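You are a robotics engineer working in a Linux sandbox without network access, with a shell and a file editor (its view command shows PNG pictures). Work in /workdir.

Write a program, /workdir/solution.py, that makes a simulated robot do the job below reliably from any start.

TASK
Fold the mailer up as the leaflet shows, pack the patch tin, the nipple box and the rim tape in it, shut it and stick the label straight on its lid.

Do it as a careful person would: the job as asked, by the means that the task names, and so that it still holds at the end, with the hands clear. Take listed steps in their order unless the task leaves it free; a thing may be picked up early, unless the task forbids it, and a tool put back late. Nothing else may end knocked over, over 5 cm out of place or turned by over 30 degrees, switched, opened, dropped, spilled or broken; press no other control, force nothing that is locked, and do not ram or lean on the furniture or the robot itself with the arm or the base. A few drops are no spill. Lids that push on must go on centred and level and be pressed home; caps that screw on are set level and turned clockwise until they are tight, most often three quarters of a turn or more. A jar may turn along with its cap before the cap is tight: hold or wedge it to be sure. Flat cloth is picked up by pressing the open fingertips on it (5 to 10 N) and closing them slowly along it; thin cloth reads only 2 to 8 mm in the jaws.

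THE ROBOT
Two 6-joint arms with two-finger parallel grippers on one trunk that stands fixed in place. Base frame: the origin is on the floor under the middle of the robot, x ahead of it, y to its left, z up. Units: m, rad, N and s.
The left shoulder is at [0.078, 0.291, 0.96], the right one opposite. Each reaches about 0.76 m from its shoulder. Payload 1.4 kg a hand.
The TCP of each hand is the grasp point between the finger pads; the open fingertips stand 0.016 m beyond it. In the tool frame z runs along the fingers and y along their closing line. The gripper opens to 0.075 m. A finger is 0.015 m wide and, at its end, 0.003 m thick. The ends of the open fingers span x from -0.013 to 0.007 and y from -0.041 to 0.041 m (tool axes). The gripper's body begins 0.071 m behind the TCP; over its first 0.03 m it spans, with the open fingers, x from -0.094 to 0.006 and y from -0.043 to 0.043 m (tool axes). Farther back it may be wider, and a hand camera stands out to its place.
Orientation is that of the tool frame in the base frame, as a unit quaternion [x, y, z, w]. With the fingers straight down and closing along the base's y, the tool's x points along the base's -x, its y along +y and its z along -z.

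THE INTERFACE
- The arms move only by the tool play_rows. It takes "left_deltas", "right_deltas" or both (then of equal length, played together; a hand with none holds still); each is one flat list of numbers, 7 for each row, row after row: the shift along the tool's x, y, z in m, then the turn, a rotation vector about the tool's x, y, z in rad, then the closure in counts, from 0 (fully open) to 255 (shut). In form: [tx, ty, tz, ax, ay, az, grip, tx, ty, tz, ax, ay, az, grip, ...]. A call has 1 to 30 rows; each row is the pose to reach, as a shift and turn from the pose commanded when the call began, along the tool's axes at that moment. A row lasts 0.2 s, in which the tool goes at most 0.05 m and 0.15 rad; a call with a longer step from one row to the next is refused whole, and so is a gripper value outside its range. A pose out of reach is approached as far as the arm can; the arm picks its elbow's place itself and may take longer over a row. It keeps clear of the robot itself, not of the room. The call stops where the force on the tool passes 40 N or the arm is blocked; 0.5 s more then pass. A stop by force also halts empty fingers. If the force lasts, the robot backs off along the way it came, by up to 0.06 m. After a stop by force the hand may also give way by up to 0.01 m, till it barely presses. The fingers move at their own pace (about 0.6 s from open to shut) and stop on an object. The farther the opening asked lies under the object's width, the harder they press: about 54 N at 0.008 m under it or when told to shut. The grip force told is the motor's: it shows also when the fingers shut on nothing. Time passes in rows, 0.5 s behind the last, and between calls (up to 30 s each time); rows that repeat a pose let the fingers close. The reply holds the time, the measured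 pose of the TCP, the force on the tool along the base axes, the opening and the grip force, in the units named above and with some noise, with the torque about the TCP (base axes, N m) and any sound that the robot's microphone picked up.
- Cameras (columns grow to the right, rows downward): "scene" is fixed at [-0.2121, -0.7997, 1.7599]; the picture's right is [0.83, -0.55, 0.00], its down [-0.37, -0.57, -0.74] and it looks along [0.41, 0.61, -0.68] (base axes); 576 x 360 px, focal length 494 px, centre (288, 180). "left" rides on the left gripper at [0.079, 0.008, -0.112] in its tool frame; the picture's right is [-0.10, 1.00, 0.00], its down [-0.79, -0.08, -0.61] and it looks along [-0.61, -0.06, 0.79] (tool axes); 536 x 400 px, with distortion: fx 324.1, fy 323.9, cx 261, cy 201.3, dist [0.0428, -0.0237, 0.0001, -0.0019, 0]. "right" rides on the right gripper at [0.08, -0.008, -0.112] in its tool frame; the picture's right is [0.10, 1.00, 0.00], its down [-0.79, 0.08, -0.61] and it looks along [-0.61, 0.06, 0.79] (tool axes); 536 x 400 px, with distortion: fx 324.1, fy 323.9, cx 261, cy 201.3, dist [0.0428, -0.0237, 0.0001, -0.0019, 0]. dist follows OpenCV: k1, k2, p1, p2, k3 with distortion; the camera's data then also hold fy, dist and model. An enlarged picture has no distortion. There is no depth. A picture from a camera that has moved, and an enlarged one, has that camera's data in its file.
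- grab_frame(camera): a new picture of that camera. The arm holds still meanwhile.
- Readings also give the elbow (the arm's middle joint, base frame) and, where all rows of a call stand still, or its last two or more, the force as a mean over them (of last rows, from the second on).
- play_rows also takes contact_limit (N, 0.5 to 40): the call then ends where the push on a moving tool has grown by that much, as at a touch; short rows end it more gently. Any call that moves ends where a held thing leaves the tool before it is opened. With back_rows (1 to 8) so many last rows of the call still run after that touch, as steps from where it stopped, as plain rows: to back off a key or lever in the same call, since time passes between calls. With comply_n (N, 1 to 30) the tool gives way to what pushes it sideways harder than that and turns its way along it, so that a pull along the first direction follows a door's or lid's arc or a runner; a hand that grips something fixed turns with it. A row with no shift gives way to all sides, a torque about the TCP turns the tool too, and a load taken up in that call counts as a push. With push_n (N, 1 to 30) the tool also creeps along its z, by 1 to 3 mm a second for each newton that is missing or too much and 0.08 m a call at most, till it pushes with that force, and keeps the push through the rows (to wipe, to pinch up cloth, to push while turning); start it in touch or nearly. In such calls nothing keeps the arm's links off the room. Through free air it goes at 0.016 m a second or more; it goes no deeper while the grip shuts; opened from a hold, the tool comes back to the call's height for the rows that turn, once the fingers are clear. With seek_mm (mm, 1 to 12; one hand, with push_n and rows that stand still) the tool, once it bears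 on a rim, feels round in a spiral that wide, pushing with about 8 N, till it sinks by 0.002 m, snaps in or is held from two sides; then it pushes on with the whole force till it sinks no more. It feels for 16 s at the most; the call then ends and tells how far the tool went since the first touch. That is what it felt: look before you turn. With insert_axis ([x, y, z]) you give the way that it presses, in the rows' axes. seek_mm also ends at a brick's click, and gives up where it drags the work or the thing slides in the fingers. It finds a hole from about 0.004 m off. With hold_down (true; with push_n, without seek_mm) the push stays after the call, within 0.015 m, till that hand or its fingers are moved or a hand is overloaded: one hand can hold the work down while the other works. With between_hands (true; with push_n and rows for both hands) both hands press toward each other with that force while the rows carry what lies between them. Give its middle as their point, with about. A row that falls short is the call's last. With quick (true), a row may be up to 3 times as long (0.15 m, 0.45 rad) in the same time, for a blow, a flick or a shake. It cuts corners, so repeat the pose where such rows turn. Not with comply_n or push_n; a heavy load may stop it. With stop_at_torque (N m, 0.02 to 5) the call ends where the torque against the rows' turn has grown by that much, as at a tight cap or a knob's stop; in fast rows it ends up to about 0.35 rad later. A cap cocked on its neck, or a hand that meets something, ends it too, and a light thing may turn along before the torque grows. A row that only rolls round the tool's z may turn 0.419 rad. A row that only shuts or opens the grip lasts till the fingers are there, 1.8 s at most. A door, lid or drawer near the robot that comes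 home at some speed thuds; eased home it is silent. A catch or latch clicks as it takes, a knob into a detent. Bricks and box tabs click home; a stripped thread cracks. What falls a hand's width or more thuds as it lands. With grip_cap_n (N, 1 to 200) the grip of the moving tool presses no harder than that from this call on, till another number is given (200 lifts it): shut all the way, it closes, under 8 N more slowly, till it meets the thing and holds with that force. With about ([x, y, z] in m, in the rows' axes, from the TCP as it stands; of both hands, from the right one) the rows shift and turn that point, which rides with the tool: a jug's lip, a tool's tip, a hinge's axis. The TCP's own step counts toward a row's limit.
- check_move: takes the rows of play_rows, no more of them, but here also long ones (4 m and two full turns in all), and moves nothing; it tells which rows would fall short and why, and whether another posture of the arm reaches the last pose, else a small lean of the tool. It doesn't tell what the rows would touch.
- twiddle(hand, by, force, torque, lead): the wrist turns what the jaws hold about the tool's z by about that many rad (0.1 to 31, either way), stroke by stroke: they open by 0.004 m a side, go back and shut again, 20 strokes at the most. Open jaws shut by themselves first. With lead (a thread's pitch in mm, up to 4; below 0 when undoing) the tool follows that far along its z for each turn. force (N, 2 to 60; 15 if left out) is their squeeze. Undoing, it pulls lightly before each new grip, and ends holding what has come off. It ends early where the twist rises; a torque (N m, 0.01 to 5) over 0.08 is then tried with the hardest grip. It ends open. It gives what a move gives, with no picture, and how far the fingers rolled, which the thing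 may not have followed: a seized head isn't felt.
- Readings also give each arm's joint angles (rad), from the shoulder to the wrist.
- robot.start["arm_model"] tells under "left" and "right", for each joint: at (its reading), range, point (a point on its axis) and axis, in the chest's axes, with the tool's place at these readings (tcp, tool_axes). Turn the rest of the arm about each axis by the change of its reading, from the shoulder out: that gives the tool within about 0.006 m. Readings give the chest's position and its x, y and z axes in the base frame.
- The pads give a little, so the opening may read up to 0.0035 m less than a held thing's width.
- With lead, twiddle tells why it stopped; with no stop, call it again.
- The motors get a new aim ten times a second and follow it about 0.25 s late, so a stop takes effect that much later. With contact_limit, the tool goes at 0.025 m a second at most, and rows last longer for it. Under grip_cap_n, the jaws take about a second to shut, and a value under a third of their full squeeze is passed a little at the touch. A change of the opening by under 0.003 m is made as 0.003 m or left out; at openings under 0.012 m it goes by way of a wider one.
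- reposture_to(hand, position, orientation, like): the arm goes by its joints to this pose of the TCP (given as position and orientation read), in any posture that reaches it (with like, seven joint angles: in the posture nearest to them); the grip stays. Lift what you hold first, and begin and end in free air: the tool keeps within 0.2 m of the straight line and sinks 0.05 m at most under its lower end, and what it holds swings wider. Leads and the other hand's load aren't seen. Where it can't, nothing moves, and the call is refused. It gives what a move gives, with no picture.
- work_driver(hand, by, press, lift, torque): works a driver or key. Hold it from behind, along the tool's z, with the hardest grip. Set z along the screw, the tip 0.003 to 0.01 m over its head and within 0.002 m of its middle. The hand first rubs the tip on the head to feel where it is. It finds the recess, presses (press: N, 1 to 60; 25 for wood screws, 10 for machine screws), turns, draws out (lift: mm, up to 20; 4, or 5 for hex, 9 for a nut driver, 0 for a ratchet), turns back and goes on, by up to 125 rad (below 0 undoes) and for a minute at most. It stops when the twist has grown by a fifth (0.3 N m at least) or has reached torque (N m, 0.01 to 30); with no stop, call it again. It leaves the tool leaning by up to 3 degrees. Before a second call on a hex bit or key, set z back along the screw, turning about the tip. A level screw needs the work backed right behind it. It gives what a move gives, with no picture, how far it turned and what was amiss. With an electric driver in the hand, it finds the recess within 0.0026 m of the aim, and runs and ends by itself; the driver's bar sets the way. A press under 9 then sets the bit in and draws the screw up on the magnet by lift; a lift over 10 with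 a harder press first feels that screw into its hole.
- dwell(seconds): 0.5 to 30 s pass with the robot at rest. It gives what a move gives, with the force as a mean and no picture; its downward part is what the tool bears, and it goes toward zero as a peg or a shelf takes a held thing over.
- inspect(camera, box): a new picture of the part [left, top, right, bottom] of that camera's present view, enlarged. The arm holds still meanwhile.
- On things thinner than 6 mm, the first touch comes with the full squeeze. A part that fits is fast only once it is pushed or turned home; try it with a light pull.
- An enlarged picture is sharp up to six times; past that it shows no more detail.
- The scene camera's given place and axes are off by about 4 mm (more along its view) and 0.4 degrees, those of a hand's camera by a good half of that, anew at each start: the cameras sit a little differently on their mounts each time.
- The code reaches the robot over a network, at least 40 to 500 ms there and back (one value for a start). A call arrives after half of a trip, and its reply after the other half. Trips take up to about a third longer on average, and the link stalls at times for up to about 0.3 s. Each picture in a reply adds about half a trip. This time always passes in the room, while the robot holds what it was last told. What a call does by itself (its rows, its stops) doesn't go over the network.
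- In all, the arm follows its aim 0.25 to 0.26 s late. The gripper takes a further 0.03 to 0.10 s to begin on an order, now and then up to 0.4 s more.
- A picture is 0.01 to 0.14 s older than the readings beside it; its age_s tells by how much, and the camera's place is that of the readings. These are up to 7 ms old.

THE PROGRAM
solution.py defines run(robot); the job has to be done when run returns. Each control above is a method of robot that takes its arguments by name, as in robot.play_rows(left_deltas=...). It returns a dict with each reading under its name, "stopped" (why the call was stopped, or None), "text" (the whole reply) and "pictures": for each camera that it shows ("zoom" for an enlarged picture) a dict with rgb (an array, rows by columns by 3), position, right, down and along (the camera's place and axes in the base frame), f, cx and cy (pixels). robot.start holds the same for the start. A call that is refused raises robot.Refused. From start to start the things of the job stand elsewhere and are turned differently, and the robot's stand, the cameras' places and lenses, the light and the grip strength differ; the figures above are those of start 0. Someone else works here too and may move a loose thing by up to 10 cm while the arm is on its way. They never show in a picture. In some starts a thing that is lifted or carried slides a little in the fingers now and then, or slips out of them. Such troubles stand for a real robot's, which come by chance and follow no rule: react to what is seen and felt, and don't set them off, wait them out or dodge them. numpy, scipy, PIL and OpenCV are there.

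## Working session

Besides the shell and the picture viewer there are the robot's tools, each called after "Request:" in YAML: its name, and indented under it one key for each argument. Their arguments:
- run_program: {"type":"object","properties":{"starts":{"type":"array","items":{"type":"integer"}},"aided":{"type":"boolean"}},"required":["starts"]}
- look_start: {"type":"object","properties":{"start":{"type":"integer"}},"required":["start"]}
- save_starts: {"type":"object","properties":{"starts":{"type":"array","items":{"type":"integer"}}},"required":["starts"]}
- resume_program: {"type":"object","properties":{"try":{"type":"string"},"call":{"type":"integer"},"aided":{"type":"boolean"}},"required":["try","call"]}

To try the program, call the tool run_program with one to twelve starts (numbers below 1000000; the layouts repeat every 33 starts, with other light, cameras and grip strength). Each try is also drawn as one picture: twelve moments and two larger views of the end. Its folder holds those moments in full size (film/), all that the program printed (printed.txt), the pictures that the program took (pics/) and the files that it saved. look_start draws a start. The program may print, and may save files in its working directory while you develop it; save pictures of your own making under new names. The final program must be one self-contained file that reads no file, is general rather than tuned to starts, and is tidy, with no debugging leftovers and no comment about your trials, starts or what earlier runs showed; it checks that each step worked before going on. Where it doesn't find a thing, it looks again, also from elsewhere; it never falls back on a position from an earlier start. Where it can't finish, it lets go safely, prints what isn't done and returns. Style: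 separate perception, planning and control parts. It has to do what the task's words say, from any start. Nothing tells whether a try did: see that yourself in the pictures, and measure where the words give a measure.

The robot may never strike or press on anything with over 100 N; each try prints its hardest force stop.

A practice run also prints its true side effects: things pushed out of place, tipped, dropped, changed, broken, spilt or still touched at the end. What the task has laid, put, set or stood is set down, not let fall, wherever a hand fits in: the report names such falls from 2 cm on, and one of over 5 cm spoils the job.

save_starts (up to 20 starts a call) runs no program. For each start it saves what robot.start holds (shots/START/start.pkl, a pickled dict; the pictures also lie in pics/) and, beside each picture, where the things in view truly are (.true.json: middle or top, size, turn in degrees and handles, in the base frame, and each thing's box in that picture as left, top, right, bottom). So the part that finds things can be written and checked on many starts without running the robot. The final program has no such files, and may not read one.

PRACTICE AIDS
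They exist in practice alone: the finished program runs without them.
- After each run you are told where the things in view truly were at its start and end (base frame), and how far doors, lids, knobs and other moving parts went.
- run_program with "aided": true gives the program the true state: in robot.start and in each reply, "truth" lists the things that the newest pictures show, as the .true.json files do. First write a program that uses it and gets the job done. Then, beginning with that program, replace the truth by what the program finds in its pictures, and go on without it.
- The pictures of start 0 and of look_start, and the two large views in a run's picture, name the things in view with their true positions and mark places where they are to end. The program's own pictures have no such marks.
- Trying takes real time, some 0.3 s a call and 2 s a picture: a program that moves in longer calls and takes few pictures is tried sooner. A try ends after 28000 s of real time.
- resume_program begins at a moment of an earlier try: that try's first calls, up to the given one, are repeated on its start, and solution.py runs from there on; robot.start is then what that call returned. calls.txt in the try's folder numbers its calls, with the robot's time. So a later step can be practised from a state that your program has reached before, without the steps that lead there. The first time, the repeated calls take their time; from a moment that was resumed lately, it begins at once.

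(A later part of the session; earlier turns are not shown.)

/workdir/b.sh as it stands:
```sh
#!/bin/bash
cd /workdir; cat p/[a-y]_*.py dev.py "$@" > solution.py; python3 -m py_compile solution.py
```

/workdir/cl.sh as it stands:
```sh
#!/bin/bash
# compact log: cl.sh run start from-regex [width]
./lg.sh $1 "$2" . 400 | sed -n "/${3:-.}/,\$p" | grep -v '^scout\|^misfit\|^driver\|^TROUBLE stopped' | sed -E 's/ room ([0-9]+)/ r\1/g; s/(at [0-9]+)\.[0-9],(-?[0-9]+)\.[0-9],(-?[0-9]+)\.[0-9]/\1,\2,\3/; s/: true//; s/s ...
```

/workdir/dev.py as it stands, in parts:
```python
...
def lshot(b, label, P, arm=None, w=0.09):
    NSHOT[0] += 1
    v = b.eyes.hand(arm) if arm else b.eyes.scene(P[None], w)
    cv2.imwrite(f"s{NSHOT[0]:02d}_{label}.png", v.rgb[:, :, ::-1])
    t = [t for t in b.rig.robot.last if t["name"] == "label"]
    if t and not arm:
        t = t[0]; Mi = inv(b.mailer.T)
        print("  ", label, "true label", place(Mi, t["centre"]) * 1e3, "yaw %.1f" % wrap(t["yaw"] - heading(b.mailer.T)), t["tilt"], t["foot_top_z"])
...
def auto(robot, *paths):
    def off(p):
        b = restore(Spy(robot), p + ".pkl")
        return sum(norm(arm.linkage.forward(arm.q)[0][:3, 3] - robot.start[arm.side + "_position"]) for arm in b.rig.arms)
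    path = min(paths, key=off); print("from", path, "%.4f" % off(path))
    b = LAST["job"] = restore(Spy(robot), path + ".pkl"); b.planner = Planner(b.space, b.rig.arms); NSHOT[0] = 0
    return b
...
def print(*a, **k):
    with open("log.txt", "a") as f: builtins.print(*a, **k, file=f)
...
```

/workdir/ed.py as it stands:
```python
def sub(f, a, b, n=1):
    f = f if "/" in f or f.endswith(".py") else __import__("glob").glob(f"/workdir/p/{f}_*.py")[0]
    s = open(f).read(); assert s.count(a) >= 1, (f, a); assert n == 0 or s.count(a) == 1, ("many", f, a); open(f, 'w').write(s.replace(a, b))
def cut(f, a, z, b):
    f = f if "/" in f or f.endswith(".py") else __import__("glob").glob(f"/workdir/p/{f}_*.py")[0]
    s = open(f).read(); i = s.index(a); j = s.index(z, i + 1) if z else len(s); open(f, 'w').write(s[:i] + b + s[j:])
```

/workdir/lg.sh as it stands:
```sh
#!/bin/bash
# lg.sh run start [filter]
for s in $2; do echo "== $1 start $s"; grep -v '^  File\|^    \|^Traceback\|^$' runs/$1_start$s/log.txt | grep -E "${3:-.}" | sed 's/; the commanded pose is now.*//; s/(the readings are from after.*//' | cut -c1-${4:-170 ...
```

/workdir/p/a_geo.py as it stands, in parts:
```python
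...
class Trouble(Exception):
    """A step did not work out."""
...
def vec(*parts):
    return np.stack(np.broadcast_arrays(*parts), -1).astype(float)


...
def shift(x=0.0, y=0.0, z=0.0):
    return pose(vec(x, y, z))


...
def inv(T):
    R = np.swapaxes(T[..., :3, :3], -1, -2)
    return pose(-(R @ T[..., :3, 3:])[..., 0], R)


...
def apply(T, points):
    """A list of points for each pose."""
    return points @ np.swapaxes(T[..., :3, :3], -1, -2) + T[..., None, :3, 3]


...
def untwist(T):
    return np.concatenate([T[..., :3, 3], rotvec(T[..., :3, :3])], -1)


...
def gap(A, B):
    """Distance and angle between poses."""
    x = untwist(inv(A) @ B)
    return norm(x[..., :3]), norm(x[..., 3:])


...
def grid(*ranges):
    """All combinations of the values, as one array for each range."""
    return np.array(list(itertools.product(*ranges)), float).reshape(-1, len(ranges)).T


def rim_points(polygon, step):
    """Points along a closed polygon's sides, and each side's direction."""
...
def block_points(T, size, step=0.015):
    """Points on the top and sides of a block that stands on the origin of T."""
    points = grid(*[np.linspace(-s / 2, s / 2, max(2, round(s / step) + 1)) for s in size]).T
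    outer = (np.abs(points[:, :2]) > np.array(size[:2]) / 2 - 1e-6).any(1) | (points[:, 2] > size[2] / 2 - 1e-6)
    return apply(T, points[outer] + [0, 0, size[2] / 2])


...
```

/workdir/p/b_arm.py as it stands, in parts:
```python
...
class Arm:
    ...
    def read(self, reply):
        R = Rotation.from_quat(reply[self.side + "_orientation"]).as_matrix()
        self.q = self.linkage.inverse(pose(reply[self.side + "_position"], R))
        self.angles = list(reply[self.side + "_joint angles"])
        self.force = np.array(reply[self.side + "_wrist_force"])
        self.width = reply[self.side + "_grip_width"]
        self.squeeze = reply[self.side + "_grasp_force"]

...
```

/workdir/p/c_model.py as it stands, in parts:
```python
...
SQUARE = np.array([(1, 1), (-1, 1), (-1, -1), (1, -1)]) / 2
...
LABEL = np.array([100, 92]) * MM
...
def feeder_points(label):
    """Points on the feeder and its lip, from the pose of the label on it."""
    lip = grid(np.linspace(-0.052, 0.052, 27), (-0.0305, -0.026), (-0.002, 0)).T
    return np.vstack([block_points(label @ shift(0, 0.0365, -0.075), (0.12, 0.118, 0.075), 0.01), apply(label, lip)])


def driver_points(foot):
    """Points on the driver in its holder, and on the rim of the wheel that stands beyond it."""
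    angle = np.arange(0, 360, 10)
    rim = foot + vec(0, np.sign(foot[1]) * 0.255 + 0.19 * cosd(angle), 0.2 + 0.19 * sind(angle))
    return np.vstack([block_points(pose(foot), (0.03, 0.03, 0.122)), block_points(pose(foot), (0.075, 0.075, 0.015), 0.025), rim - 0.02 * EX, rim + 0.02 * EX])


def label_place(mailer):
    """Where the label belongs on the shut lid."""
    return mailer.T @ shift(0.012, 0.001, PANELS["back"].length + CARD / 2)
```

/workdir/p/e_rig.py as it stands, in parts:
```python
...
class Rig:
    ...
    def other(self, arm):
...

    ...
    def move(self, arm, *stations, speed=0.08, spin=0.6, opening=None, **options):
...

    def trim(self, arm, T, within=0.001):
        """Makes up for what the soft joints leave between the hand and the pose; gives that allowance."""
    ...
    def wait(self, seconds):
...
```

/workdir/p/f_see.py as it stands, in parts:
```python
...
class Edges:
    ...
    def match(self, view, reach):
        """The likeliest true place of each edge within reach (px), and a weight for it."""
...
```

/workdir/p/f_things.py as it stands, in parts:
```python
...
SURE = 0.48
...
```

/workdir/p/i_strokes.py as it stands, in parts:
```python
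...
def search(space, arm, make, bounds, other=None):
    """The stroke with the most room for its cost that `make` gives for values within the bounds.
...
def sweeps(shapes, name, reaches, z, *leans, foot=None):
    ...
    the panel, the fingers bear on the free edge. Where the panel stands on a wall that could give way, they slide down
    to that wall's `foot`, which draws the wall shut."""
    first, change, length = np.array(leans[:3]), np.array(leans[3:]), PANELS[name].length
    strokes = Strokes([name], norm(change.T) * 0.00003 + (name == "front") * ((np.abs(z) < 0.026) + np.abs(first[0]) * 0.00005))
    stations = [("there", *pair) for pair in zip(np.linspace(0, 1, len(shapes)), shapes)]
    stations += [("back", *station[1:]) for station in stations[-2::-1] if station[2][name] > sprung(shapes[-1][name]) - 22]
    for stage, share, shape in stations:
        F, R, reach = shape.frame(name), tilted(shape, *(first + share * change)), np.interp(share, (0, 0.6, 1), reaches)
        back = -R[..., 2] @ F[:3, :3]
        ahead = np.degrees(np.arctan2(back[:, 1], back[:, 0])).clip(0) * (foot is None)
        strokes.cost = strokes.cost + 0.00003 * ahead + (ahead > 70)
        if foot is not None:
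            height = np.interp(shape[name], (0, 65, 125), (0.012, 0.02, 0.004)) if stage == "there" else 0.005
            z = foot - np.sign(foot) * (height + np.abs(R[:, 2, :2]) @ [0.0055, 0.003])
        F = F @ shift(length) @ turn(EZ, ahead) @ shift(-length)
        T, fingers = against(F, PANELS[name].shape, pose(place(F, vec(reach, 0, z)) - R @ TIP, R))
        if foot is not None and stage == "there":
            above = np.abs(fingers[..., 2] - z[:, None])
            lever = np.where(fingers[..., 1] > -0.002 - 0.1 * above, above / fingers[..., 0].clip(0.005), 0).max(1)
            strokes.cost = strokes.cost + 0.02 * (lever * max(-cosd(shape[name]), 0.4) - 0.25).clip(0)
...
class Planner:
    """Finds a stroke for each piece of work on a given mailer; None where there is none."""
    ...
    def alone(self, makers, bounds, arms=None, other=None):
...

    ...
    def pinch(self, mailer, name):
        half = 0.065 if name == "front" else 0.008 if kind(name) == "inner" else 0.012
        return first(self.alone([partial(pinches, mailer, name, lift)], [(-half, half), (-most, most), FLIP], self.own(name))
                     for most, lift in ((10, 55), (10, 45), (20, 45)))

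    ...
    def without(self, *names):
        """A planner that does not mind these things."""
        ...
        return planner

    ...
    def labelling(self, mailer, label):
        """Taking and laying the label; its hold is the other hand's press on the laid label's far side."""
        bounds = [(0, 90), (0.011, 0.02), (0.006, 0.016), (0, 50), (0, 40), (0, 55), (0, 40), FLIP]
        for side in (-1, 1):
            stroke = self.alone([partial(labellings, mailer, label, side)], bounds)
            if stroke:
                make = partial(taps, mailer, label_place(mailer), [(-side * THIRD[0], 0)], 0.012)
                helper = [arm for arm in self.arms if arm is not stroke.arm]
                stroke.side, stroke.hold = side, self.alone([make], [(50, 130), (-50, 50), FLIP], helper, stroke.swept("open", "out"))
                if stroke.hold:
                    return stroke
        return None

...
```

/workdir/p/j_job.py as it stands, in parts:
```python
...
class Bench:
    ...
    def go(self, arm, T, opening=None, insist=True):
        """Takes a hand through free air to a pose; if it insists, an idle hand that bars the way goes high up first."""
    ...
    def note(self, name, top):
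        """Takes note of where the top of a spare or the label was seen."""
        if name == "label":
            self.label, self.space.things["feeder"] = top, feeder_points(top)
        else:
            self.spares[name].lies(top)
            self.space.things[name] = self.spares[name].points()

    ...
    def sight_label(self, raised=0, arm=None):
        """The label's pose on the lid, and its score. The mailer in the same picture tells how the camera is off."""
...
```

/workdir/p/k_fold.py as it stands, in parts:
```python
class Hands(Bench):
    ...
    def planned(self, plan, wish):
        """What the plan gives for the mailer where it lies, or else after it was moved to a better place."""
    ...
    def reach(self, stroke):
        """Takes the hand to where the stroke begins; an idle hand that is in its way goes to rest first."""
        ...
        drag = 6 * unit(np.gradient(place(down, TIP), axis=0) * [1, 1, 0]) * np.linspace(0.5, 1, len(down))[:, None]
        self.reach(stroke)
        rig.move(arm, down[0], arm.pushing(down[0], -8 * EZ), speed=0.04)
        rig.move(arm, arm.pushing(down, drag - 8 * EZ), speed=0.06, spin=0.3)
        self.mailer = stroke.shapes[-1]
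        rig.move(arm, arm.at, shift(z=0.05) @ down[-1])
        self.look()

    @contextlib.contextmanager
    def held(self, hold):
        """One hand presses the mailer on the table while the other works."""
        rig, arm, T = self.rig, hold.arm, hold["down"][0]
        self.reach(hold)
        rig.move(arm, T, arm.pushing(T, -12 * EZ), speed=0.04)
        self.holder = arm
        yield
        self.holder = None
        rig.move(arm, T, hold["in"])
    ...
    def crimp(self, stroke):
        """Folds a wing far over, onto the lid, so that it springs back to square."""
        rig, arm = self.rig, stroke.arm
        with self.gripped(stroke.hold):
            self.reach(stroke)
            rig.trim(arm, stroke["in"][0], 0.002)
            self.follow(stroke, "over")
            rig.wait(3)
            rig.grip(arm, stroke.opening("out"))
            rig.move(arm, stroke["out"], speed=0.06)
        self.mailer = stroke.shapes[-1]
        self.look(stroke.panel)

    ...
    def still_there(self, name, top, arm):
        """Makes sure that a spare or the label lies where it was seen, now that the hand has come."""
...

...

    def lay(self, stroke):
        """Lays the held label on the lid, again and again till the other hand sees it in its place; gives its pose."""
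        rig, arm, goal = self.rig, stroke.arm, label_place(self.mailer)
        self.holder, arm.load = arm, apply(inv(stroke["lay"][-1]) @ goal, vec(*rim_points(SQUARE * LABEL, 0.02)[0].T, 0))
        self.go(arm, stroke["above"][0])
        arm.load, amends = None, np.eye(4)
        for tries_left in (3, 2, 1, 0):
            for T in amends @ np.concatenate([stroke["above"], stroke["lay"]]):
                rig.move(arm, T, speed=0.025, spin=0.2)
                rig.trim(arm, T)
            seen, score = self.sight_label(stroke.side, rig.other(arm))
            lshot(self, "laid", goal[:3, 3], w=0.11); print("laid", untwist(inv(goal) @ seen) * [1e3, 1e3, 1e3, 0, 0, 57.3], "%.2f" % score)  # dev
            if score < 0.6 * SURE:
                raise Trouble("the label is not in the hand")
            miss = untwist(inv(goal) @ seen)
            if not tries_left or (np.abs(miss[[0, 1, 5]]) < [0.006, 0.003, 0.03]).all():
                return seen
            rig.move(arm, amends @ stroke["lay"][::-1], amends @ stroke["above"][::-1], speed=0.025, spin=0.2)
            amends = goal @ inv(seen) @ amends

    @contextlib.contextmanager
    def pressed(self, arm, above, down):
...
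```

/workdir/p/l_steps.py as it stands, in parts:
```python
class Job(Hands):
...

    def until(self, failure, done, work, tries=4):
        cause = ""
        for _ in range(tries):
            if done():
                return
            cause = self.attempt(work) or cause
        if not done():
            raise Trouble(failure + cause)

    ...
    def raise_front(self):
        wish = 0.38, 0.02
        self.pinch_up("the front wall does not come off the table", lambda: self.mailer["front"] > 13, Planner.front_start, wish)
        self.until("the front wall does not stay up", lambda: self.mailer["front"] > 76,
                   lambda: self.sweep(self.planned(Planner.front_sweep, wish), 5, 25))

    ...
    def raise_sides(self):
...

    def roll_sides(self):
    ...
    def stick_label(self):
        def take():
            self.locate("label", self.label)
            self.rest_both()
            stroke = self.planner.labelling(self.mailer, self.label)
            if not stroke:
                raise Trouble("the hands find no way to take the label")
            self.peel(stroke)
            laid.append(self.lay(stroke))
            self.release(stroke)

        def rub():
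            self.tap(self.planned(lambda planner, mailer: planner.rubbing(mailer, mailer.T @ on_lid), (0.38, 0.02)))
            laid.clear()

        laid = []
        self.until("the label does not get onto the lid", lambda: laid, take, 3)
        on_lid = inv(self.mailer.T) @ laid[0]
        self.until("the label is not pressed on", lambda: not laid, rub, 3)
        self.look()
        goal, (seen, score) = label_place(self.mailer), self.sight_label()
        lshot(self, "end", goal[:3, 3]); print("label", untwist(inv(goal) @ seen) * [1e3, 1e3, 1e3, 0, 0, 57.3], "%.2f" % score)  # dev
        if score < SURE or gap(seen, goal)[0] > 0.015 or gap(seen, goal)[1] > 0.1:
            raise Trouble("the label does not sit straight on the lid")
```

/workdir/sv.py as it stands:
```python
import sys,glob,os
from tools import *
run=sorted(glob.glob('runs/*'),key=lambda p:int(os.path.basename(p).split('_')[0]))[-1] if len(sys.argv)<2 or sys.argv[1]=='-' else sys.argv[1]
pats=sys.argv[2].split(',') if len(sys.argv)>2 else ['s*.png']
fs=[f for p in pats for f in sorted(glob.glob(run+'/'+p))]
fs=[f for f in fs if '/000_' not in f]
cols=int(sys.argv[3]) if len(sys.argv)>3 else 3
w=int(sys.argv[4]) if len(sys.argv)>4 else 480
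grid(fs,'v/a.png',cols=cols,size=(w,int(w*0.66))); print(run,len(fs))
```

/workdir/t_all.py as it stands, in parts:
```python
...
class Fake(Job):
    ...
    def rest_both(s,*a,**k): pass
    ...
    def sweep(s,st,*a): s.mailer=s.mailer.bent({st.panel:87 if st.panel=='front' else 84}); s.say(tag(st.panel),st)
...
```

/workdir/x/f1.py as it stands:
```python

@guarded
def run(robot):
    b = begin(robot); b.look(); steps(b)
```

```bash
cd /workdir && for s in 13 12 18 20; do echo "-- $s"; ./cl.sh 093 $s 'raise_front' 140 | sed '/raise_back/,$d' | grep -v "^==" | sed -E 's/ t=[0-9]+//'; done
```

```text
-- 13
pinch left front [0.064,20,0.467] r15 
 [72] pinched 3 l tip [ -67.9 -100.3 -2.3] aim-at [-18. -9.3 -11.1] F [-0.1 -1.3 18.5] w 61.5 sq 5
 [75] wait at 437,-63,10 
[82] s5: at 431,-69,9 0.94 
pinch left front [0.061,20,0.955] r16 
 [90] pinched 2 l tip [-64.7 -97.8 -2.7] aim-at [-18.8 -10.1 -10.8] F [-1.4 -1.9 20.2] w 63.3 sq 8
 [93] wait at 435,-62,10 
[100] s7: at 430,-68,9 0.93 
pinch left front [0.059,20,1] r16 
 [109] pinched 5 l tip [ -61.8 -100.2 -2.3] aim-at [-19.8 -10.7 -11.1] F [-0.3 -1.7 19.8] w 60.2 sq 10
 [112] wait at 434,-61,10 
[119] s9: at 428,-67,9 0.93 
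pinch left front [0.055,20,1] r16 
 [128] pinched 0 l tip [-58.8 -96.1 -2.7] aim-at [-18.8 -10.2 -10.9] F [-0.7 -1.2 18.7] w 66.5 sq 9
 [131] wait at 433,-61,10 
[139] s11: at 427,-67,9 0.93 
pinch left front [0.053,20,0.201] r16 
 [148] pinched 6 l tip [-57.4 -99.5 -3.3] aim-at [-18.5 -12.5 -10.1] F [ 1.2 -2.1 17.9] w 72.0 sq 5
 [151] wait at 427,-60,10 
[159] s13: at 421,-66,10 0.93 
pinch left front [0.058,18,0.706] r16 
 [167] pinched 2 l tip [-60.8 -94.7 -3.2] aim-at [-17.8 -12.8 -9.6] F [-1.6 -2.6 15.8] w 70.5 sq 8
 [170] wait front=5 at 418,-59,11 
[177] s15: at 412,-65,11 front=5 0.93 
pinch left front [0.06,15,0.852] r16 
 [186] pinched 4 l tip [-63. -95.7 -3.2] aim-at [-15.8 -12.2 -8.8] F [-0.5 -1.6 15.2] w 68.3 sq 10
 [189] wait front=51 at 417,-59,11 
[197] s17: at 411,-65,11 front=24 0.90 
sweep left front [-0.043,-8,-32,-176,0.0,-7,0.0] r18 | right base [0.044,0.093,69,39,0.55] r15 
 [223] wait front=147 feR=-28 feL=-28 at 418,-59,11 
[231] s19: at 412,-65,11 front=88 feR=-12 feL=-13 0.88 
-- 12
shove right base [0.0,0.001,147,-0.06,0.338] r28 at 380,60,0 
[69] s2: at 359,67,-13 0.93 
pinch right front [-0.065,-10,-0.297] r6 
 [80] pinched 3 r tip [ 69.1 -96.6 -1.9] aim-at [11. -5.6 -7.7] F [-2.7 -0.4 16.6] w 68.0 sq 5
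 [83] wait front=56 at 358,67,-13 
[90] s4: at 359,67,-13 front=26 0.90 
sweep left front [0.027,-12,-0.157,-41,0.0,4,0.0] r15 | right base [0.064,0.082,7,-2,0.789] r17 
 [116] wait front=28 at 359,67,-13 
[124] s6: at 359,68,-13 front=26 0.89 
sweep left front [0.041,-9,0.0,-39,0.0,-3,0.0] r14 | right base [0.018,0.117,26,12,0.347] r16 
 [135] wait front=61 at 359,67,-13 
[143] s8: at 359,67,-13 front=30 0.88 
sweep left front [0.043,-3,-0.32,-27,0.0,2,0.0] r16 | right base [0.019,0.086,120,29,-0.35] r17 
 [152] wait front=68 at 359,67,-13 
[160] s10: at 359,68,-13 front=34 0.88 
sweep left front [0.038,-6,-3,-32,0.0,-10,0.0] r17 | right base [-0.006,0.12,118,24,-0.389] r20 
 [186] wait front=155 feL=-54 at 360,68,-13 
[194] s12: at 359,69,-13 front=94 feR=-24 feL=-24 0.84 WRONG 
-- 18
pinch right front [-0.065,-10,-0.723] r6 
 [65] pinched 3 r tip [ 67.8 -95.2 -2.8] aim-at [13.8 -7.5 -6.7] F [-0.5 -2.3 16.3] w 68.4 sq 12
 [68] wait front=56 at 354,74,-9 
[75] s3: at 354,68,-10 front=25 0.81 
sweep left front [0.041,-12,0.0,-41,0.0,-2,0.0] r11 | right base [0.037,0.109,180,-5,-0.487] r17 
 [100] wait front=27 at 354,74,-9 
[108] s5: at 354,68,-10 front=28 0.85 
sweep left front [0.039,-3,0.0,-45,0.0,-5,0.0] r9 | right base [0.043,0.09,7,-0.157,0.223] r15 
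 [117] wait front=60 at 354,74,-9 
[125] s7: at 354,68,-10 front=32 0.88 
sweep left front [0.037,-7,-0.131,-43,0.0,-2,0.0] r16 | right base [0.045,0.098,180,-2,-0.789] r17 
 [134] wait front=68 at 354,74,-9 
[142] s9: at 354,68,-10 front=36 0.84 
sweep right front [0.06,0.954,-4,-104,0.0,-2,0.0] r17 | left base [-0.19,0.021,0.416,-15,0.867] r11 
 [168] wait front=149 feR=-31 feL=-31 at 354,74,-9 
[176] s11: at 355,68,-10 front=89 feR=-17 feL=-15 0.87 
-- 20
pinch left front [0.065,10,0.432] r13 
 [70] pinched 3 l tip [-66.9 -94.5 -2.9] aim-at [-12.6 -7. -9.9] F [ 2. -1.3 19.4] w 69.8 sq 7
 [73] wait front=47 at 395,-105,16 
 [74] row 2 (left hand): the held thing left the tool
[79] s5: at 390,-109,16 front=21 0.89 
sweep right front [-0.048,-3,-13,-180,0.0,-9,0.0] r16 | left base [0.039,0.116,106,-33,-0.754] r17 
 [106] wait front=158 feR=-62 feL=-62 at 396,-105,16 
[114] s7: at 392,-109,16 front=96 feR=-24 feL=-24 0.84 WRONG feR=-35 feL=-35
```

```bash
cd /workdir && python3 - <<'E'
import re,glob
rows=[]
for f in sorted(glob.glob('runs/0[789][0-9]_start*/log.txt')):
    L=open(f).read().split('\n'); last=None
    for i,l in enumerate(L):
        m=re.match(r'\[\d+\] t=.* front=(\d+)',l)
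        if m: last=int(m[1])
        m=re.match(r'sweep (\w+) front \[(.*?)\]',l)
        if m:
            x=[float(v) for v in m[2].split(',')]
            w=[re.search(r'front=(\d+)',k) for k in L[i+1:i+4] if 'wait' in k]
            rows.append((round(x[3]),f[5:-8],m[1][0],last,[round(v) for v in (x[0]*1e3,x[1],x[2],x[5])],w[0][1] if w and w[0] else None))
for r in sorted(rows,key=lambda r:r[0]): print(*r)
E
cat v/o1.txt v/o2.txt | sed -E 's/ (p|front|be[LR]|fe[LR]|tape|box|tin|w[LR]|crimp|rub)[LR]:[0-9/]+//g'
```

```text
-180 072_start6 r 36 [46, -25, -35, 0] 138
-180 079_start21 l 81 [28, 0, -28, 0] 81
-180 079_start6 r 26 [-37, 0, -35, -4] None
-180 093_start2 l 16 [45, 0, -15, -9] 152
-180 093_start20 r 21 [-48, -3, -13, -9] 158
-180 093_start22 r 20 [-41, 1, -35, 0] 152
-178 089_start11 l 20 [60, -8, 0, -6] 153
-177 072_start10 l 20 [30, -9, 0, -6] 144
-176 093_start13 l 24 [-43, -8, -32, -7] 147
-164 082_start6 r 25 [-47, 0, -35, -1] None
-163 089_start1 l 21 [47, 2, -20, -1] 20
-161 079_start21 l 26 [54, -6, -19, 0] None
-158 079_start15 l 26 [55, -3, -33, 0] 148
-158 089_start12 l 22 [56, -9, -27, -10] 155
-153 079_start10 l 21 [54, -17, -14, -5] 148
-149 072_start15 l 26 [36, -25, -35, 0] 146
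-145 093_start17 l 26 [55, -23, -22, 1] 153
-140 093_start15 l 26 [48, 0, -35, -3] 156
-135 093_start19 l 26 [39, -18, -33, -1] 151
-130 072_start4 l 27 [34, -22, -16, 14] None
-130 072_start4 l 27 [34, -22, -16, 14] None
-130 072_start4 l 27 [34, -22, -16, 14] None
-104 093_start18 r 36 [60, 1, -4, -2] 149
-69 089_start14 l 26 [31, -2, 0, 16] 28
-64 089_start14 l 26 [49, -3, 0, 12] 144
-62 079_start6 r 39 [-50, 0, -35, 0] 106
-59 072_start29 r 26 [-43, 25, -35, 0] 144
-59 072_start6 r 25 [-43, 25, -35, 0] None
-59 072_start6 r 25 [-43, 25, -35, 0] None
-59 072_start6 r 25 [-43, 25, -35, 0] 44
-45 093_start18 l 28 [39, -3, 0, -5] 60
-43 093_start18 l 32 [37, -7, 0, -2] 68
-41 093_start12 l 26 [27, -12, 0, 4] 28
-41 093_start18 l 25 [41, -12, 0, -2] 27
-39 093_start12 l 26 [41, -9, 0, -3] 61
-32 093_start12 l 34 [38, -6, -3, -10] 155
-31 089_start5 r 26 [-55, 20, -26, 1] 155
-28 093_start16 r 26 [-49, 1, -35, 1] 151
-27 072_start0 r 15 [-52, 21, -24, -3] 141
-27 093_start12 l 30 [43, -3, 0, 2] 68
-25 093_start5 r 26 [-55, 14, -22, 8] 154
-23 079_start6 r 65 [30, 0, -26, 0] 151
-22 089_start8 r 26 [28, 0, -35, 0] 152
-19 079_start0 r 20 [-53, 14, -13, -2] 143
-17 079_start0 r 84 [-53, 0, -23, 0] 153
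-17 089_start12 l 19 [47, -9, -1, -10] 12
-10 093_start9 l 45 [42, 0, -33, -1] 154
-9 089_start6 r 25 [-43, 0, -35, 1] 141
-5 089_start3 r 21 [42, 4, -9, -9] 152
1 089_start7 r 20 [-56, 2, -35, -1] 84
4 089_start7 r 46 [-42, 0, -35, 0] 154
6 089_start9 l 46 [48, 0, -35, -2] 153
9 079_start29 r 26 [-39, 0, -35, 0] 147
10 093_start9 l 26 [29, 1, -34, -1] 81
11 089_start9 l 21 [32, 1, -31, -3] 83
17 089_start1 l 26 [43, 0, -35, 5] 83
20 072_start4 l 27 [28, -17, -19, 6] None
28 079_start4 l 20 [39, -15, -4, -10] 147
180 079_start2 l 21 [-35, -5, -16, -8] 146
180 089_start1 l 46 [41, 0, -35, 0] 156
```

```bash
cd /workdir && ./cl.sh 093 18 'turn_ears' 150 | grep -n -B3 -A6 "F 49\|F 53" | sed -E 's/ t=[0-9]+//' | head -50; cat v/o1.txt v/o2.txt | sed -E 's/ (p|front|be[LR]|fe[LR]|tape|box|tin|w[LR]|crimp|rub)[LR]:[0-9/]+//g'
```

```text
28- [465] let go feR=90 oR=90 tR=93 iR=86 feL=79 beL=78 at 375,65,5 
29-[472] s38: at 376,58,4 front=91 back=91 feR=93 beR=84 oR=89 tR=72 iR=74 feL=85 beL=74 0.66 WRONG tR=93 iR=86 feL=79
30-roll left iL [-0.005,-35,-0.466] r4 | right oR [0.006,45,0.842] r12 at 376,58,4 
31: [484] row 1 (left hand): F 49 N 
32- [484] STOP l tip [-249.8 -1.5 19.4] aim-at [ -2. -3. -10.7] F [ -4.2 -11.5 9.4] w 0.0 sq 0
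33- [484] STOP r tip [92.1 -7.1 46.6] aim-at [-2. 1.5 1.4] F [-0.8 -0. 0.6] w 9.1 sq 37
34- [485] STOP front=88 back=91 feR=90 beR=90 oR=90 tR=93 iR=87 at 374,59,5 
35- [486] TEXT left hand out of reach,approached as far as the arm can: row 5 (row 5: the arm would meet the robot's body; short by 0.009 m and 0.0 rad)
36- [486] STOP l tip [-269.9 -21.8 36.3] aim-at [ 20.1 20.3 -17. ] F [ 1.2 0.4 -1.5] w 0.0 sq 0
37- [486] STOP r tip [92. -7. 46.7] aim-at [ 0.1 -0.1 -0.1] F [-0.8 0.6 1.2] w 9.1 sq 36
--
42- [490] STOP front=88 feR=90 beR=90 oR=90 tR=92 iR=87 at 374,60,4 
43-[497] s42: at 374,53,4 front=91 back=91 feL=82 beL=73 0.62 
44-roll left iL [-0.006,-35,-0.357] r4 | right oR [0.006,45,0.844] r12 at 374,53,4 
45: [510] row 1 (left hand): F 53 N 
46- [510] STOP l tip [-248.3 -2.6 21. ] aim-at [ -3.5 -2.9 -12.4] F [ -4.6 -10.6 11. ] w 0.0 sq 0
47- [510] STOP r tip [92.8 -7.3 48. ] aim-at [-2.7 1.4 -0.1] F [0.2 0.8 0.5] w 8.8 sq 38
48- [511] STOP front=88 back=90 feR=90 beR=90 oR=90 tR=92 iR=88 at 372,54,4 
49- [512] TEXT left hand out of reach,approached as far as the arm can: row 5 (row 5: the arm would meet the robot's body; short by 0.009 m and 0.0 rad)
50- [512] STOP l tip [-268.5 -22.8 38.4] aim-at [ 20.2 20.2 -17.4] F [-1. 0.7 -1.2] w 0.0 sq 0
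51- [512] STOP r tip [92.6 -7.1 48.2] aim-at [ 0.2 -0.2 -0.2] F [-1.4 0.8 0.4] w 8.8 sq 38
```

```bash
cd /workdir; ps aux | grep t_all | head -3; ls -la v/o1.txt; ls runs/093_start18 | grep STOP; python3 sv.py runs/093_start18 's*STOP.png' 2 600
```

```text
agent     7055  0.0  0.0   4320  2680 ?        S    01:57   0:00 grep t_all
-rw-r--r-- 1 agent agent 0 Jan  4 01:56 v/o1.txt
s39_STOP.png
s40_STOP.png
s41_STOP.png
s43_STOP.png
s44_STOP.png
s45_STOP.png
runs/093_start18 6
```

View /workdir/v/a.png

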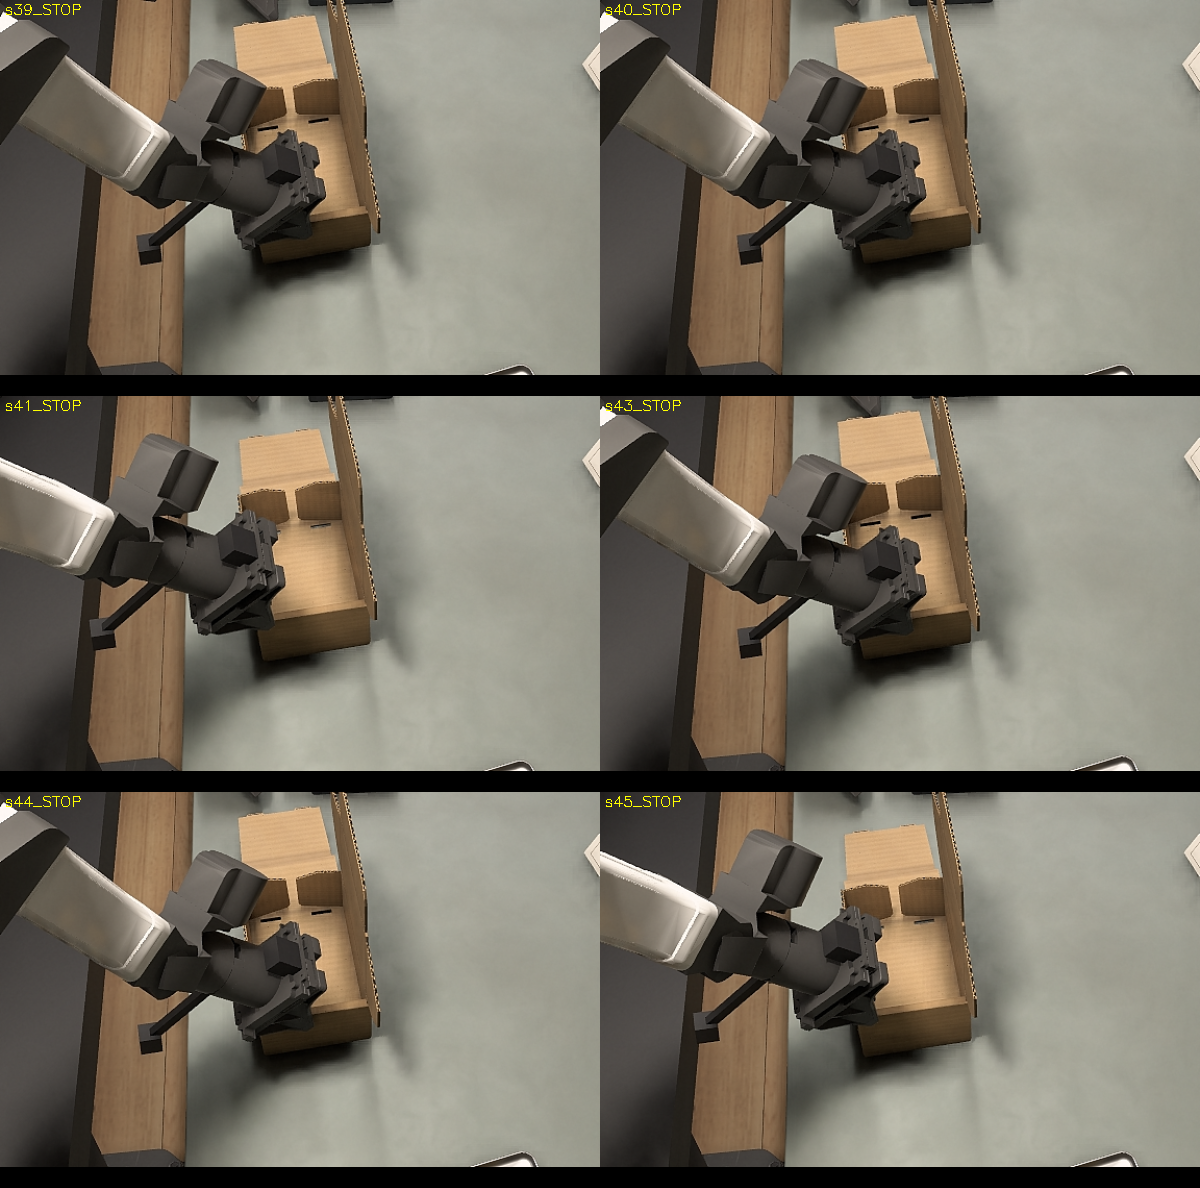

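```bash
cd /workdir && pkill -f t_all.py; PYTHONPATH=/workdir python3 - <<'E'
from ed import *
sub('c','''def driver_points(foot):''','''def feeder_berth(label):
    """Points round the feeder and its label, for the hands to keep off while they have other work."""
    edge = grid(np.linspace(-0.05, 0.05, 11), [-0.048], [0]).T
    return np.vstack([block_points(label @ shift(0, 0.0365, -0.075), (0.131, 0.129, 0.079), 0.01), apply(label, edge)])


def driver_points(foot):''')
sub('j','''top, feeder_points(top)''','''top, feeder_berth(top)''')
sub('i','''        for side in (-1, 1):
            stroke = self.alone([partial(labellings, mailer, label, side)], bounds)
''','''        close = self.without()
        close.space.things["feeder"] = feeder_points(label)
        for side in (-1, 1):
            stroke = close.alone([partial(labellings, mailer, label, side)], bounds)
''')
sub('k','''        rig, arm = self.rig, stroke.arm
        self.reach(stroke)
        rig.trim(arm, stroke["in"][0])
        self.still_there("label"''','''        rig, arm = self.rig, stroke.arm
        self.space.things["feeder"] = feeder_points(self.label)
        self.reach(stroke)
        rig.trim(arm, stroke["in"][0])
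        self.still_there("label"''')
sub('i','''((10, 55), (10, 45), (20, 45))''','''((10, 55), (10, 45), (13, 45))''')
sub('i','''        back = -R[..., 2] @ F[:3, :3]
        ahead = np.degrees(np.arctan2(back[:, 1], back[:, 0])).clip(0) * (foot is None)
        strokes.cost = strokes.cost + 0.00003 * ahead + (ahead > 70)
''','''        back = -np.array([R[..., 2], R[..., 2] + R[..., 0]]) @ F[:3, :3]
        ahead, slope = np.degrees(np.arctan2(back[..., 1], back[..., 0])).clip(0) * (foot is None)
        strokes.cost = strokes.cost + 0.00003 * np.maximum(ahead, slope) + (ahead > 70) + (slope > 80)
''')
cut('k','''    def lay(self, stroke):''','''    @contextlib.contextmanager
    def pressed''','''    def lay(self, stroke):
        """Lays the held label on the lid, allowing for how its bends shorten it; gives its pose as the other hand sees it.
        The glue may take at once, so only a label that lies badly is lifted and laid anew."""
        rig, arm, goal = self.rig, stroke.arm, label_place(self.mailer)
        self.holder, arm.load = arm, apply(inv(stroke["lay"][-1]) @ goal, vec(*rim_points(SQUARE * LABEL, 0.02)[0].T, 0))
        self.go(arm, stroke["above"][0])
        arm.load, amends = None, goal @ shift(-0.004 * stroke.side, -0.002) @ inv(goal)
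        for tries_left in (2, 1, 0):
            for T in amends @ np.concatenate([stroke["above"], stroke["lay"]]):
                rig.move(arm, T, speed=0.025, spin=0.2)
                rig.trim(arm, T)
            seen, score = self.sight_label(stroke.side, rig.other(arm))
            lshot(self, "laid", goal[:3, 3], w=0.11); print("laid", untwist(inv(goal) @ seen) * [1e3, 1e3, 1e3, 0, 0, 57.3], "%.2f" % score)  # dev
            if score < 0.6 * SURE:
                raise Trouble("the label is not in the hand")
            if not tries_left or score < SURE or sits_well(seen, self.mailer):
                return seen
            rig.move(arm, amends @ stroke["lay"][::-1], amends @ stroke["above"][::-1], speed=0.025, spin=0.2)
            amends = goal @ inv(seen) @ amends

''')
open('p/c_model.py','a').write('''

def sits_well(label, mailer):
    return (np.abs(untwist(inv(label_place(mailer)) @ label)[[0, 1, 5]]) < [0.012, 0.007, 0.07]).all()
''')
sub('l','''        goal, (seen, score) = label_place(self.mailer), self.sight_label()
        lshot(self, "end", goal[:3, 3]); print''','''        seen, score = self.sight_label()
        goal = label_place(self.mailer); lshot(self, "end", goal[:3, 3]); print''')
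sub('l','''score < SURE or gap(seen, goal)[0] > 0.015 or gap(seen, goal)[1] > 0.1:''','''score < SURE or not sits_well(seen, self.mailer):''')
sub('l','''lambda: self.sweep(self.planned(Planner.front_sweep, wish), 5, 25))''','''lambda: self.sweep(self.planned(Planner.front_sweep, wish), 5, 25), 7)''')
sub('l','''done, work, tries=4)''','''done, work, tries=5)''')
E
./b.sh x/f1.py && (timeout 570 python3 t_all.py 22 18 2 15 19 > v/o1.txt 2>&1 & timeout 570 python3 t_all.py 13 4 21 23 24 > v/o2.txt 2>&1; wait);  cat v/o1.txt v/o2.txt | sed -E 's/ (be[LR]|fe[LR]|tape|box|tin|w[LR]|crimp|rub)[LR]:[0-9/]+//g'
```

```text
22 136s pL:14 frontR:18/18 >(345,-50,-8)L:17 [10s] pR:16 lift(front)R:8/16 >(380,-140,12)L:22 [27s] lift(front)L:9/17 roll(beL)R:12/14 >(380,-40,8)L:31 [36s] roll(oR)L:9/10 >(385,-150,0)L:17 [27s] flapL:18/7 tuckR:13 labelR:10/13
Traceback (most recent call last):
  File "/workdir/t_all.py", line 51, in <module>
    b=fake(n); t0=time.process_time()
  File "/workdir/t_all.py", line 44, in fake
    b.note('label',true_label(tr)); b.space.things['tray']=tray_points(b.row())
                   ~~~~~~~~~~^^^^
  File "<string>", line 56, in true_label
IndexError: list index out of range
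13 89s >(380,20,0)R:41 [10s] pL:13 frontL:13/18 >(345,-10,0)L:33 [12s] pL:9 lift(front)R:16/16 lift(front)L:16/16 roll(beL)R:11/6 roll(oR)L:6/10 >(385,-150,0)L:16 [28s] flapL:21/7 tuckR:13 labelL:7/20
4 103s pR:9 frontL:16/19 >(330,70,8)L:31 [9s] pL:7 >(370,60,8)L:41 lift(front)R:15/16 >(380,-20,0)L:32 [9s] lift(front)L:16/16 roll(beL)R:12/14 roll(oR)L:16/9 >(415,-110,-8)L:21 [47s] flapL:6/7 tuckR:14 labelL:7/18
21 95s pR:14 frontL:16/21 >(330,30,0)L:19 pL:16 lift(front)R:16/16 lift(front)L:10/16 >(380,20,0)L:26 [10s] roll(beL)R:12/14 roll(oR)L:16/11 >(370,-130,-12)L:16 [44s] flapL:9/7 tuckR:13 labelL:9/23
23 84s pR:16 frontL:19/16 >(345,-10,-4)L:30 pR:13 >(340,140,8)L:26 lift(front)R:16/16 >(365,-20,4)L:32 [9s] lift(front)L:16/16 roll(beL)R:12/14 roll(oR)L:8/10 >(385,-150,0)L:21 [26s] flapL:18/7 tuckR:13 labelL:8/21
24 99s pR:6 frontL:20/18 >(330,70,-12)L:29 pL:16 >(370,120,-4)L:39 [10s] lift(front)R:16/16 >(380,0,0)L:37 [9s] lift(front)L:16/16 roll(beL)R:12/14 roll(oR)L:16/10 >(385,-130,-8)L:20 [39s] flapL:12/7 tuckR:13 labelL:7/24
```

```bash
cd /workdir && cat > x/r3.py <<'E'

@guarded
def run(robot):
    b = auto(robot, "089_start8/s35", "093_start12/s31"); b.rig.wait(0.5)
    for arm in b.rig.arms: arm.trail = []
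    b.note("label", b.label)
    b.rest_both()
    b.raise_sides(); b.roll_sides()
E
./b.sh x/r3.py
```

```text
(no output)
```

Request:
resume_program:
  try: "089_start8"
  call: 387
  aided: true

```text
start 8: the program ran to its end; ended at 988 s after 181 calls; force stops 1, the hardest at 48 N; side effects: none; picture: runs/094_start8/film.png
truly, at the start (base frame, m): mailer middle [0.453, 0.05, 0.731], turned -59.0 degrees; patch tin middle [0.491, -0.254, 0.742], turned 45.0 degrees; mailer inside top [0.456, 0.052, 0.733], turned -59.0 degrees; nipple box middle [0.54, -0.307, 0.742], turned 36.0 degrees; rim tape middle [0.586, -0.365, 0.742], turned 41.0 degrees; label middle [0.488, 0.43, 0.805], turned -74.0 degrees; mailer left front ear middle [0.318, 0.098, 0.731], turned to -0.0 degrees (shut 90.0, open 0.0); mailer left outer wall middle [0.389, 0.158, 0.731], turned to -0.0 degrees (shut 90.0, open 0.0); mailer left wall top middle [0.369, 0.192, 0.731], turned to 0.0 degrees (shut 90.0, open 0.0); mailer right front ear middle [0.43, -0.091, 0.731], turned to -0.0 degrees (shut 90.0, open 0.0); mailer left inner wall middle [0.349, 0.226, 0.731], turned to 0.0 degrees (shut 90.0, open 0.0); mailer front wall middle [0.373, 0.003, 0.731], turned to 0.0 degrees (shut 90.0, open 0.0); mailer left back ear middle [0.475, 0.192, 0.731], turned to 0.0 degrees (shut 90.0, open 0.0); mailer right outer wall middle [0.516, -0.057, 0.731], turned to -0.0 degrees (shut 90.0, open 0.0); mailer right wall top middle [0.537, -0.092, 0.731], turned to 0.0 degrees (shut 90.0, open 0.0); mailer right inner wall middle [0.557, -0.125, 0.731], turned to 0.0 degrees (shut 90.0, open 0.0)
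truly, at the end (base frame, m): mailer middle [0.391, 0.018, 0.732], turned -96.0 degrees; patch tin middle [0.491, -0.254, 0.742], turned 45.0 degrees; mailer inside top [0.395, 0.018, 0.733], turned -96.0 degrees; nipple box middle [0.54, -0.307, 0.742], turned 36.0 degrees; rim tape middle [0.586, -0.365, 0.742], turned 41.0 degrees; label middle [0.488, 0.43, 0.805], turned -74.0 degrees; mailer right lid wing middle [0.44, -0.091, 0.859], turned to -0.6 degrees (shut 90.0, open 0.0); mailer right wall top middle [0.383, -0.067, 0.804], turned to 92.9 degrees (shut 90.0, open 0.0); mailer tuck flap middle [0.451, 0.012, 0.947], turned to 0.0 degrees (shut 90.0, open 0.0); mailer right outer wall middle [0.383, -0.07, 0.768], turned to 89.6 degrees (shut 90.0, open 0.0); mailer right inner wall middle [0.383, -0.063, 0.768], turned to 86.5 degrees (shut 90.0, open 0.0); mailer lid middle [0.45, 0.013, 0.859], turned to -0.2 degrees (shut 90.0, open 0.0); mailer right back ear middle [0.415, -0.069, 0.767], turned to 89.5 degrees (shut 90.0, open 0.0); mailer left wall top middle [0.399, 0.103, 0.804], turned to 94.8 degrees (shut 90.0, open 0.0); mailer left lid wing middle [0.46, 0.116, 0.859], turned to 0.1 degrees (shut 90.0, open 0.0); mailer left front ear middle [0.368, 0.106, 0.767], turned to 89.5 degrees (shut 90.0, open 0.0)
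truly, parts that move: mailer left front ear turns from 90 (shut) to 0 (open) degrees: -0 at the start, -42.5 to 145.8 on the way, 89.5 at the end; mailer left outer wall turns from 90 (shut) to 0 (open) degrees: -0 at the start, -0.1 to 93.3 on the way, 89.7 at the end; mailer left wall top turns from 90 (shut) to 0 (open) degrees: 0 at the start, -0.3 to 125.1 on the way, 94.8 at the end; mailer right front ear turns from 90 (shut) to 0 (open) degrees: -0 at the start, -42.5 to 144.2 on the way, 89.5 at the end; mailer left inner wall turns from 90 (shut) to 0 (open) degrees: 0 at the start, -16 to 105.3 on the way, 85.5 at the end; mailer front wall turns from 90 (shut) to 0 (open) degrees: 0 at the start, 0 to 151.9 on the way, 89.2 at the end; mailer left back ear turns from 90 (shut) to 0 (open) degrees: 0 at the start, -20.2 to 144.4 on the way, 89.5 at the end; mailer right outer wall turns from 90 (shut) to 0 (open) degrees: -0 at the start, -0.3 to 93.5 on the way, 89.6 at the end
real 457 s, cpu 34 s
```

```bash
cd /workdir; ./cl.sh 094 8 . 130 | sed -E 's/ t=[0-9]+//'
```

```text
== 094 start 8
from 089_start8/s35 0.0005
roll left iL [-0.029,-6,-0.449] r16 | right front [-0.061,-3,-0.19] r16 at 369,45,-0 
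 [408] before front=81 feR=81 beR=80 oR=43 tR=22 feL=88 beL=88 oL=86 tL=53 at 380,30,1 
 [417] let go front=90 back=76 feR=85 beR=80 oR=42 tR=21 oL=43 tL=24 at 377,40,-0 
[424] s3: at 374,39,-0 front=91 back=77 feR=89 beR=82 oR=44 tR=12 iR=10 feL=86 beL=85 oL=43 tL=17 iL=15 0.65 WRONG tR=21 tL=
roll right iR [0.012,25,0.161] r11 | left beL [0.79,34,-0.391] r14 
 [446] before front=88 feR=90 beR=90 oR=90 tR=99 iR=51 feL=82 beL=84 oL=31 tL=24 at 375,42,0 
 [452] closed o 89.8 t 79.0 b 180.3 r tip [ 85.3 -17.5 26.9] aim-at [ 4.5 -1.5 -0.4] F [-0.9 1.5 -0.1] w 8.8 sq 33
 [453] TEXT heard: click,click
 [454] slid o 90.0 t 79.9 b 180.4 r tip [ 85.4 -18.5 23.1] aim-at [ 3.8 -4.6 -7.8] F [ 1.6 -2.4 17.7] w 8.8 sq 33
 [456] eased o 90.0 t 79.9 b 180.4 r tip [ 85.5 -18.5 23.1] aim-at [ 3.7 -4.6 -7.8] F [ 1. -1.9 18.2] w 8.8 sq 33
 [458] eased o 90.0 t 79.9 b 180.4 r tip [ 85.5 -18.5 23.1] aim-at [ 3.7 -4.6 -7.8] F [ 0.7 -2. 18.5] w 8.8 sq 33
 [460] eased o 89.7 t 81.1 b 180.1 r tip [ 85.5 -21.3 16.7] aim-at [ 3.7 -1.7 -1.4] F [-1.5 1.5 0. ] w 11.0 sq 1
 [462] eased o 89.7 t 81.1 b 179.3 r tip [ 87.5 -22.3 15.9] aim-at [ 1.7 -0.7 -0.6] F [ 0.9 -0.4 0.1] w 29.9 sq 0
 [465] above o 89.7 t 81.1 b 179.3 r tip [ 82.5 -17.4 90.2] aim-at [ 0.1 -0.3 0. ] F [ 1.1 -0.8 0.7] w 0.0 sq 12
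 [467] pressed o 90.0 t 90.8 b 179.9 r tip [ 84.2 -18.7 73.6] aim-at [ 12.2 -14.5 -10.7] F [-0.4 -0.4 18.9] w 0.0 sq 12
 [473] let go feR=90 oR=90 tR=90 iR=89 feL=82 beL=84 oL=33 tL=24 at 376,40,-0 
[480] s6: at 374,39,-0 front=89 back=91 feR=89 beR=85 oR=88 tR=79 iR=87 feL=83 beL=90 oL=36 tL=20 iL=18 0.61 WRONG tR=90 
roll left iL [-0.013,-26,-0.823] r12 | right oR [0.006,42,0.58] r16 
 [498] row 2 (left hand): F 48 N 
 [498] STOP l tip [-79.7 14.5 65.2] aim-at [ 9.6 -28. -10.8] F [-7.1 -4.6 14.9] w 40.5 sq 0
 [498] STOP r tip [111.7 -2.3 47.4] aim-at [-18.8 -14.9 -10. ] F [2.6 0. 3. ] w 10.1 sq 29
 [499] STOP feR=90 beR=90 oR=90 tR=94 iR=86 feL=122 beL=124 oL=43 tL=114 at 390,11,-6 
 [502] TEXT right hand out of reach,approached as far as the arm can: row 7 (row 7: the arm would meet the robot's body; short by 
 [502] STOP l tip [-99.8 -26.7 115.8] aim-at [-0.2 3.5 4.8] F [ 2.1 2. -0.8] w 43.3 sq 0
 [502] STOP r tip [100.3 -41.6 79.8] aim-at [ 11.4 39.4 -32.4] F [-0.7 1.1 -1.1] w 21.6 sq 0
 [503] STOP front=88 feR=90 beR=90 oR=90 tR=93 iR=86 feL=82 tL=71 at 391,17,-5 
[511] s9: at 387,15,-6 front=88 back=90 feL=84 beL=86 oL=28 tL=38 iL=34 0.60 WRONG 
roll left iL [-0.017,-23,-0.83] r13 | right oR [0.012,37,0.241] r16 
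 [535] before feR=90 beR=90 oR=90 tR=93 iR=87 feL=90 beL=90 oL=90 tL=100 iL=53 at 391,16,-6 
 [540] closed o 89.8 t 74.9 b 180.2 l tip [-84.3 -18.5 27.6] aim-at [-1. -3.2 -0.3] F [ 0.9 1.8 -2. ] w 8.8 sq 32
 [542] slid o 90.0 t 76.2 b 180.2 l tip [-85.1 -19.9 23.3] aim-at [-1.4 -4.9 -7.7] F [-1.4 -3.7 21.1] w 8.8 sq 32
 [544] eased o 90.0 t 76.7 b 180.3 l tip [-85.2 -19.9 23.3] aim-at [-1.3 -4.9 -7.7] F [-2.2 -4.2 21.2] w 8.8 sq 33
 [546] eased o 90.0 t 77.0 b 180.2 l tip [-85.2 -19.9 23.3] aim-at [-1.3 -4.9 -7.7] F [-1.5 -4. 21.1] w 8.8 sq 32
 [547] TEXT heard: click,click
 [548] eased o 89.7 t 83.1 b 180.2 l tip [-85.7 -24.7 16.1] aim-at [-0.8 -0. -0.5] F [-0.6 -0.3 0.3] w 10.8 sq 0
 [550] eased o 89.6 t 83.2 b 179.4 l tip [-86.6 -25. 15.5] aim-at [0.1 0.3 0.1] F [0.9 0.2 0.3] w 29.7 sq 0
 [553] above o 89.6 t 83.2 b 179.4 l tip [-81.6 -19.1 90.3] aim-at [ 0. 0.4 -0.2] F [-2.5 -2.1 0.2] w 0.0 sq 14
 [555] pressed o 89.7 t 94.8 b 180.3 l tip [-83.4 -21.1 73.4] aim-at [ -7.3 -15.5 -9.8] F [ 0.7 -0.5 20.9] w 0.0 sq 14
 [561] let go feR=90 beR=90 oR=90 tR=93 iR=86 feL=90 tL=95 iL=86 at 391,18,-5 
[568] s12: at 388,15,-5 front=89 back=91 lid=-4 feL=81 beL=86 oL=89 tL=87 iL=88 0.65 WRONG tL=95 feL=90
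```

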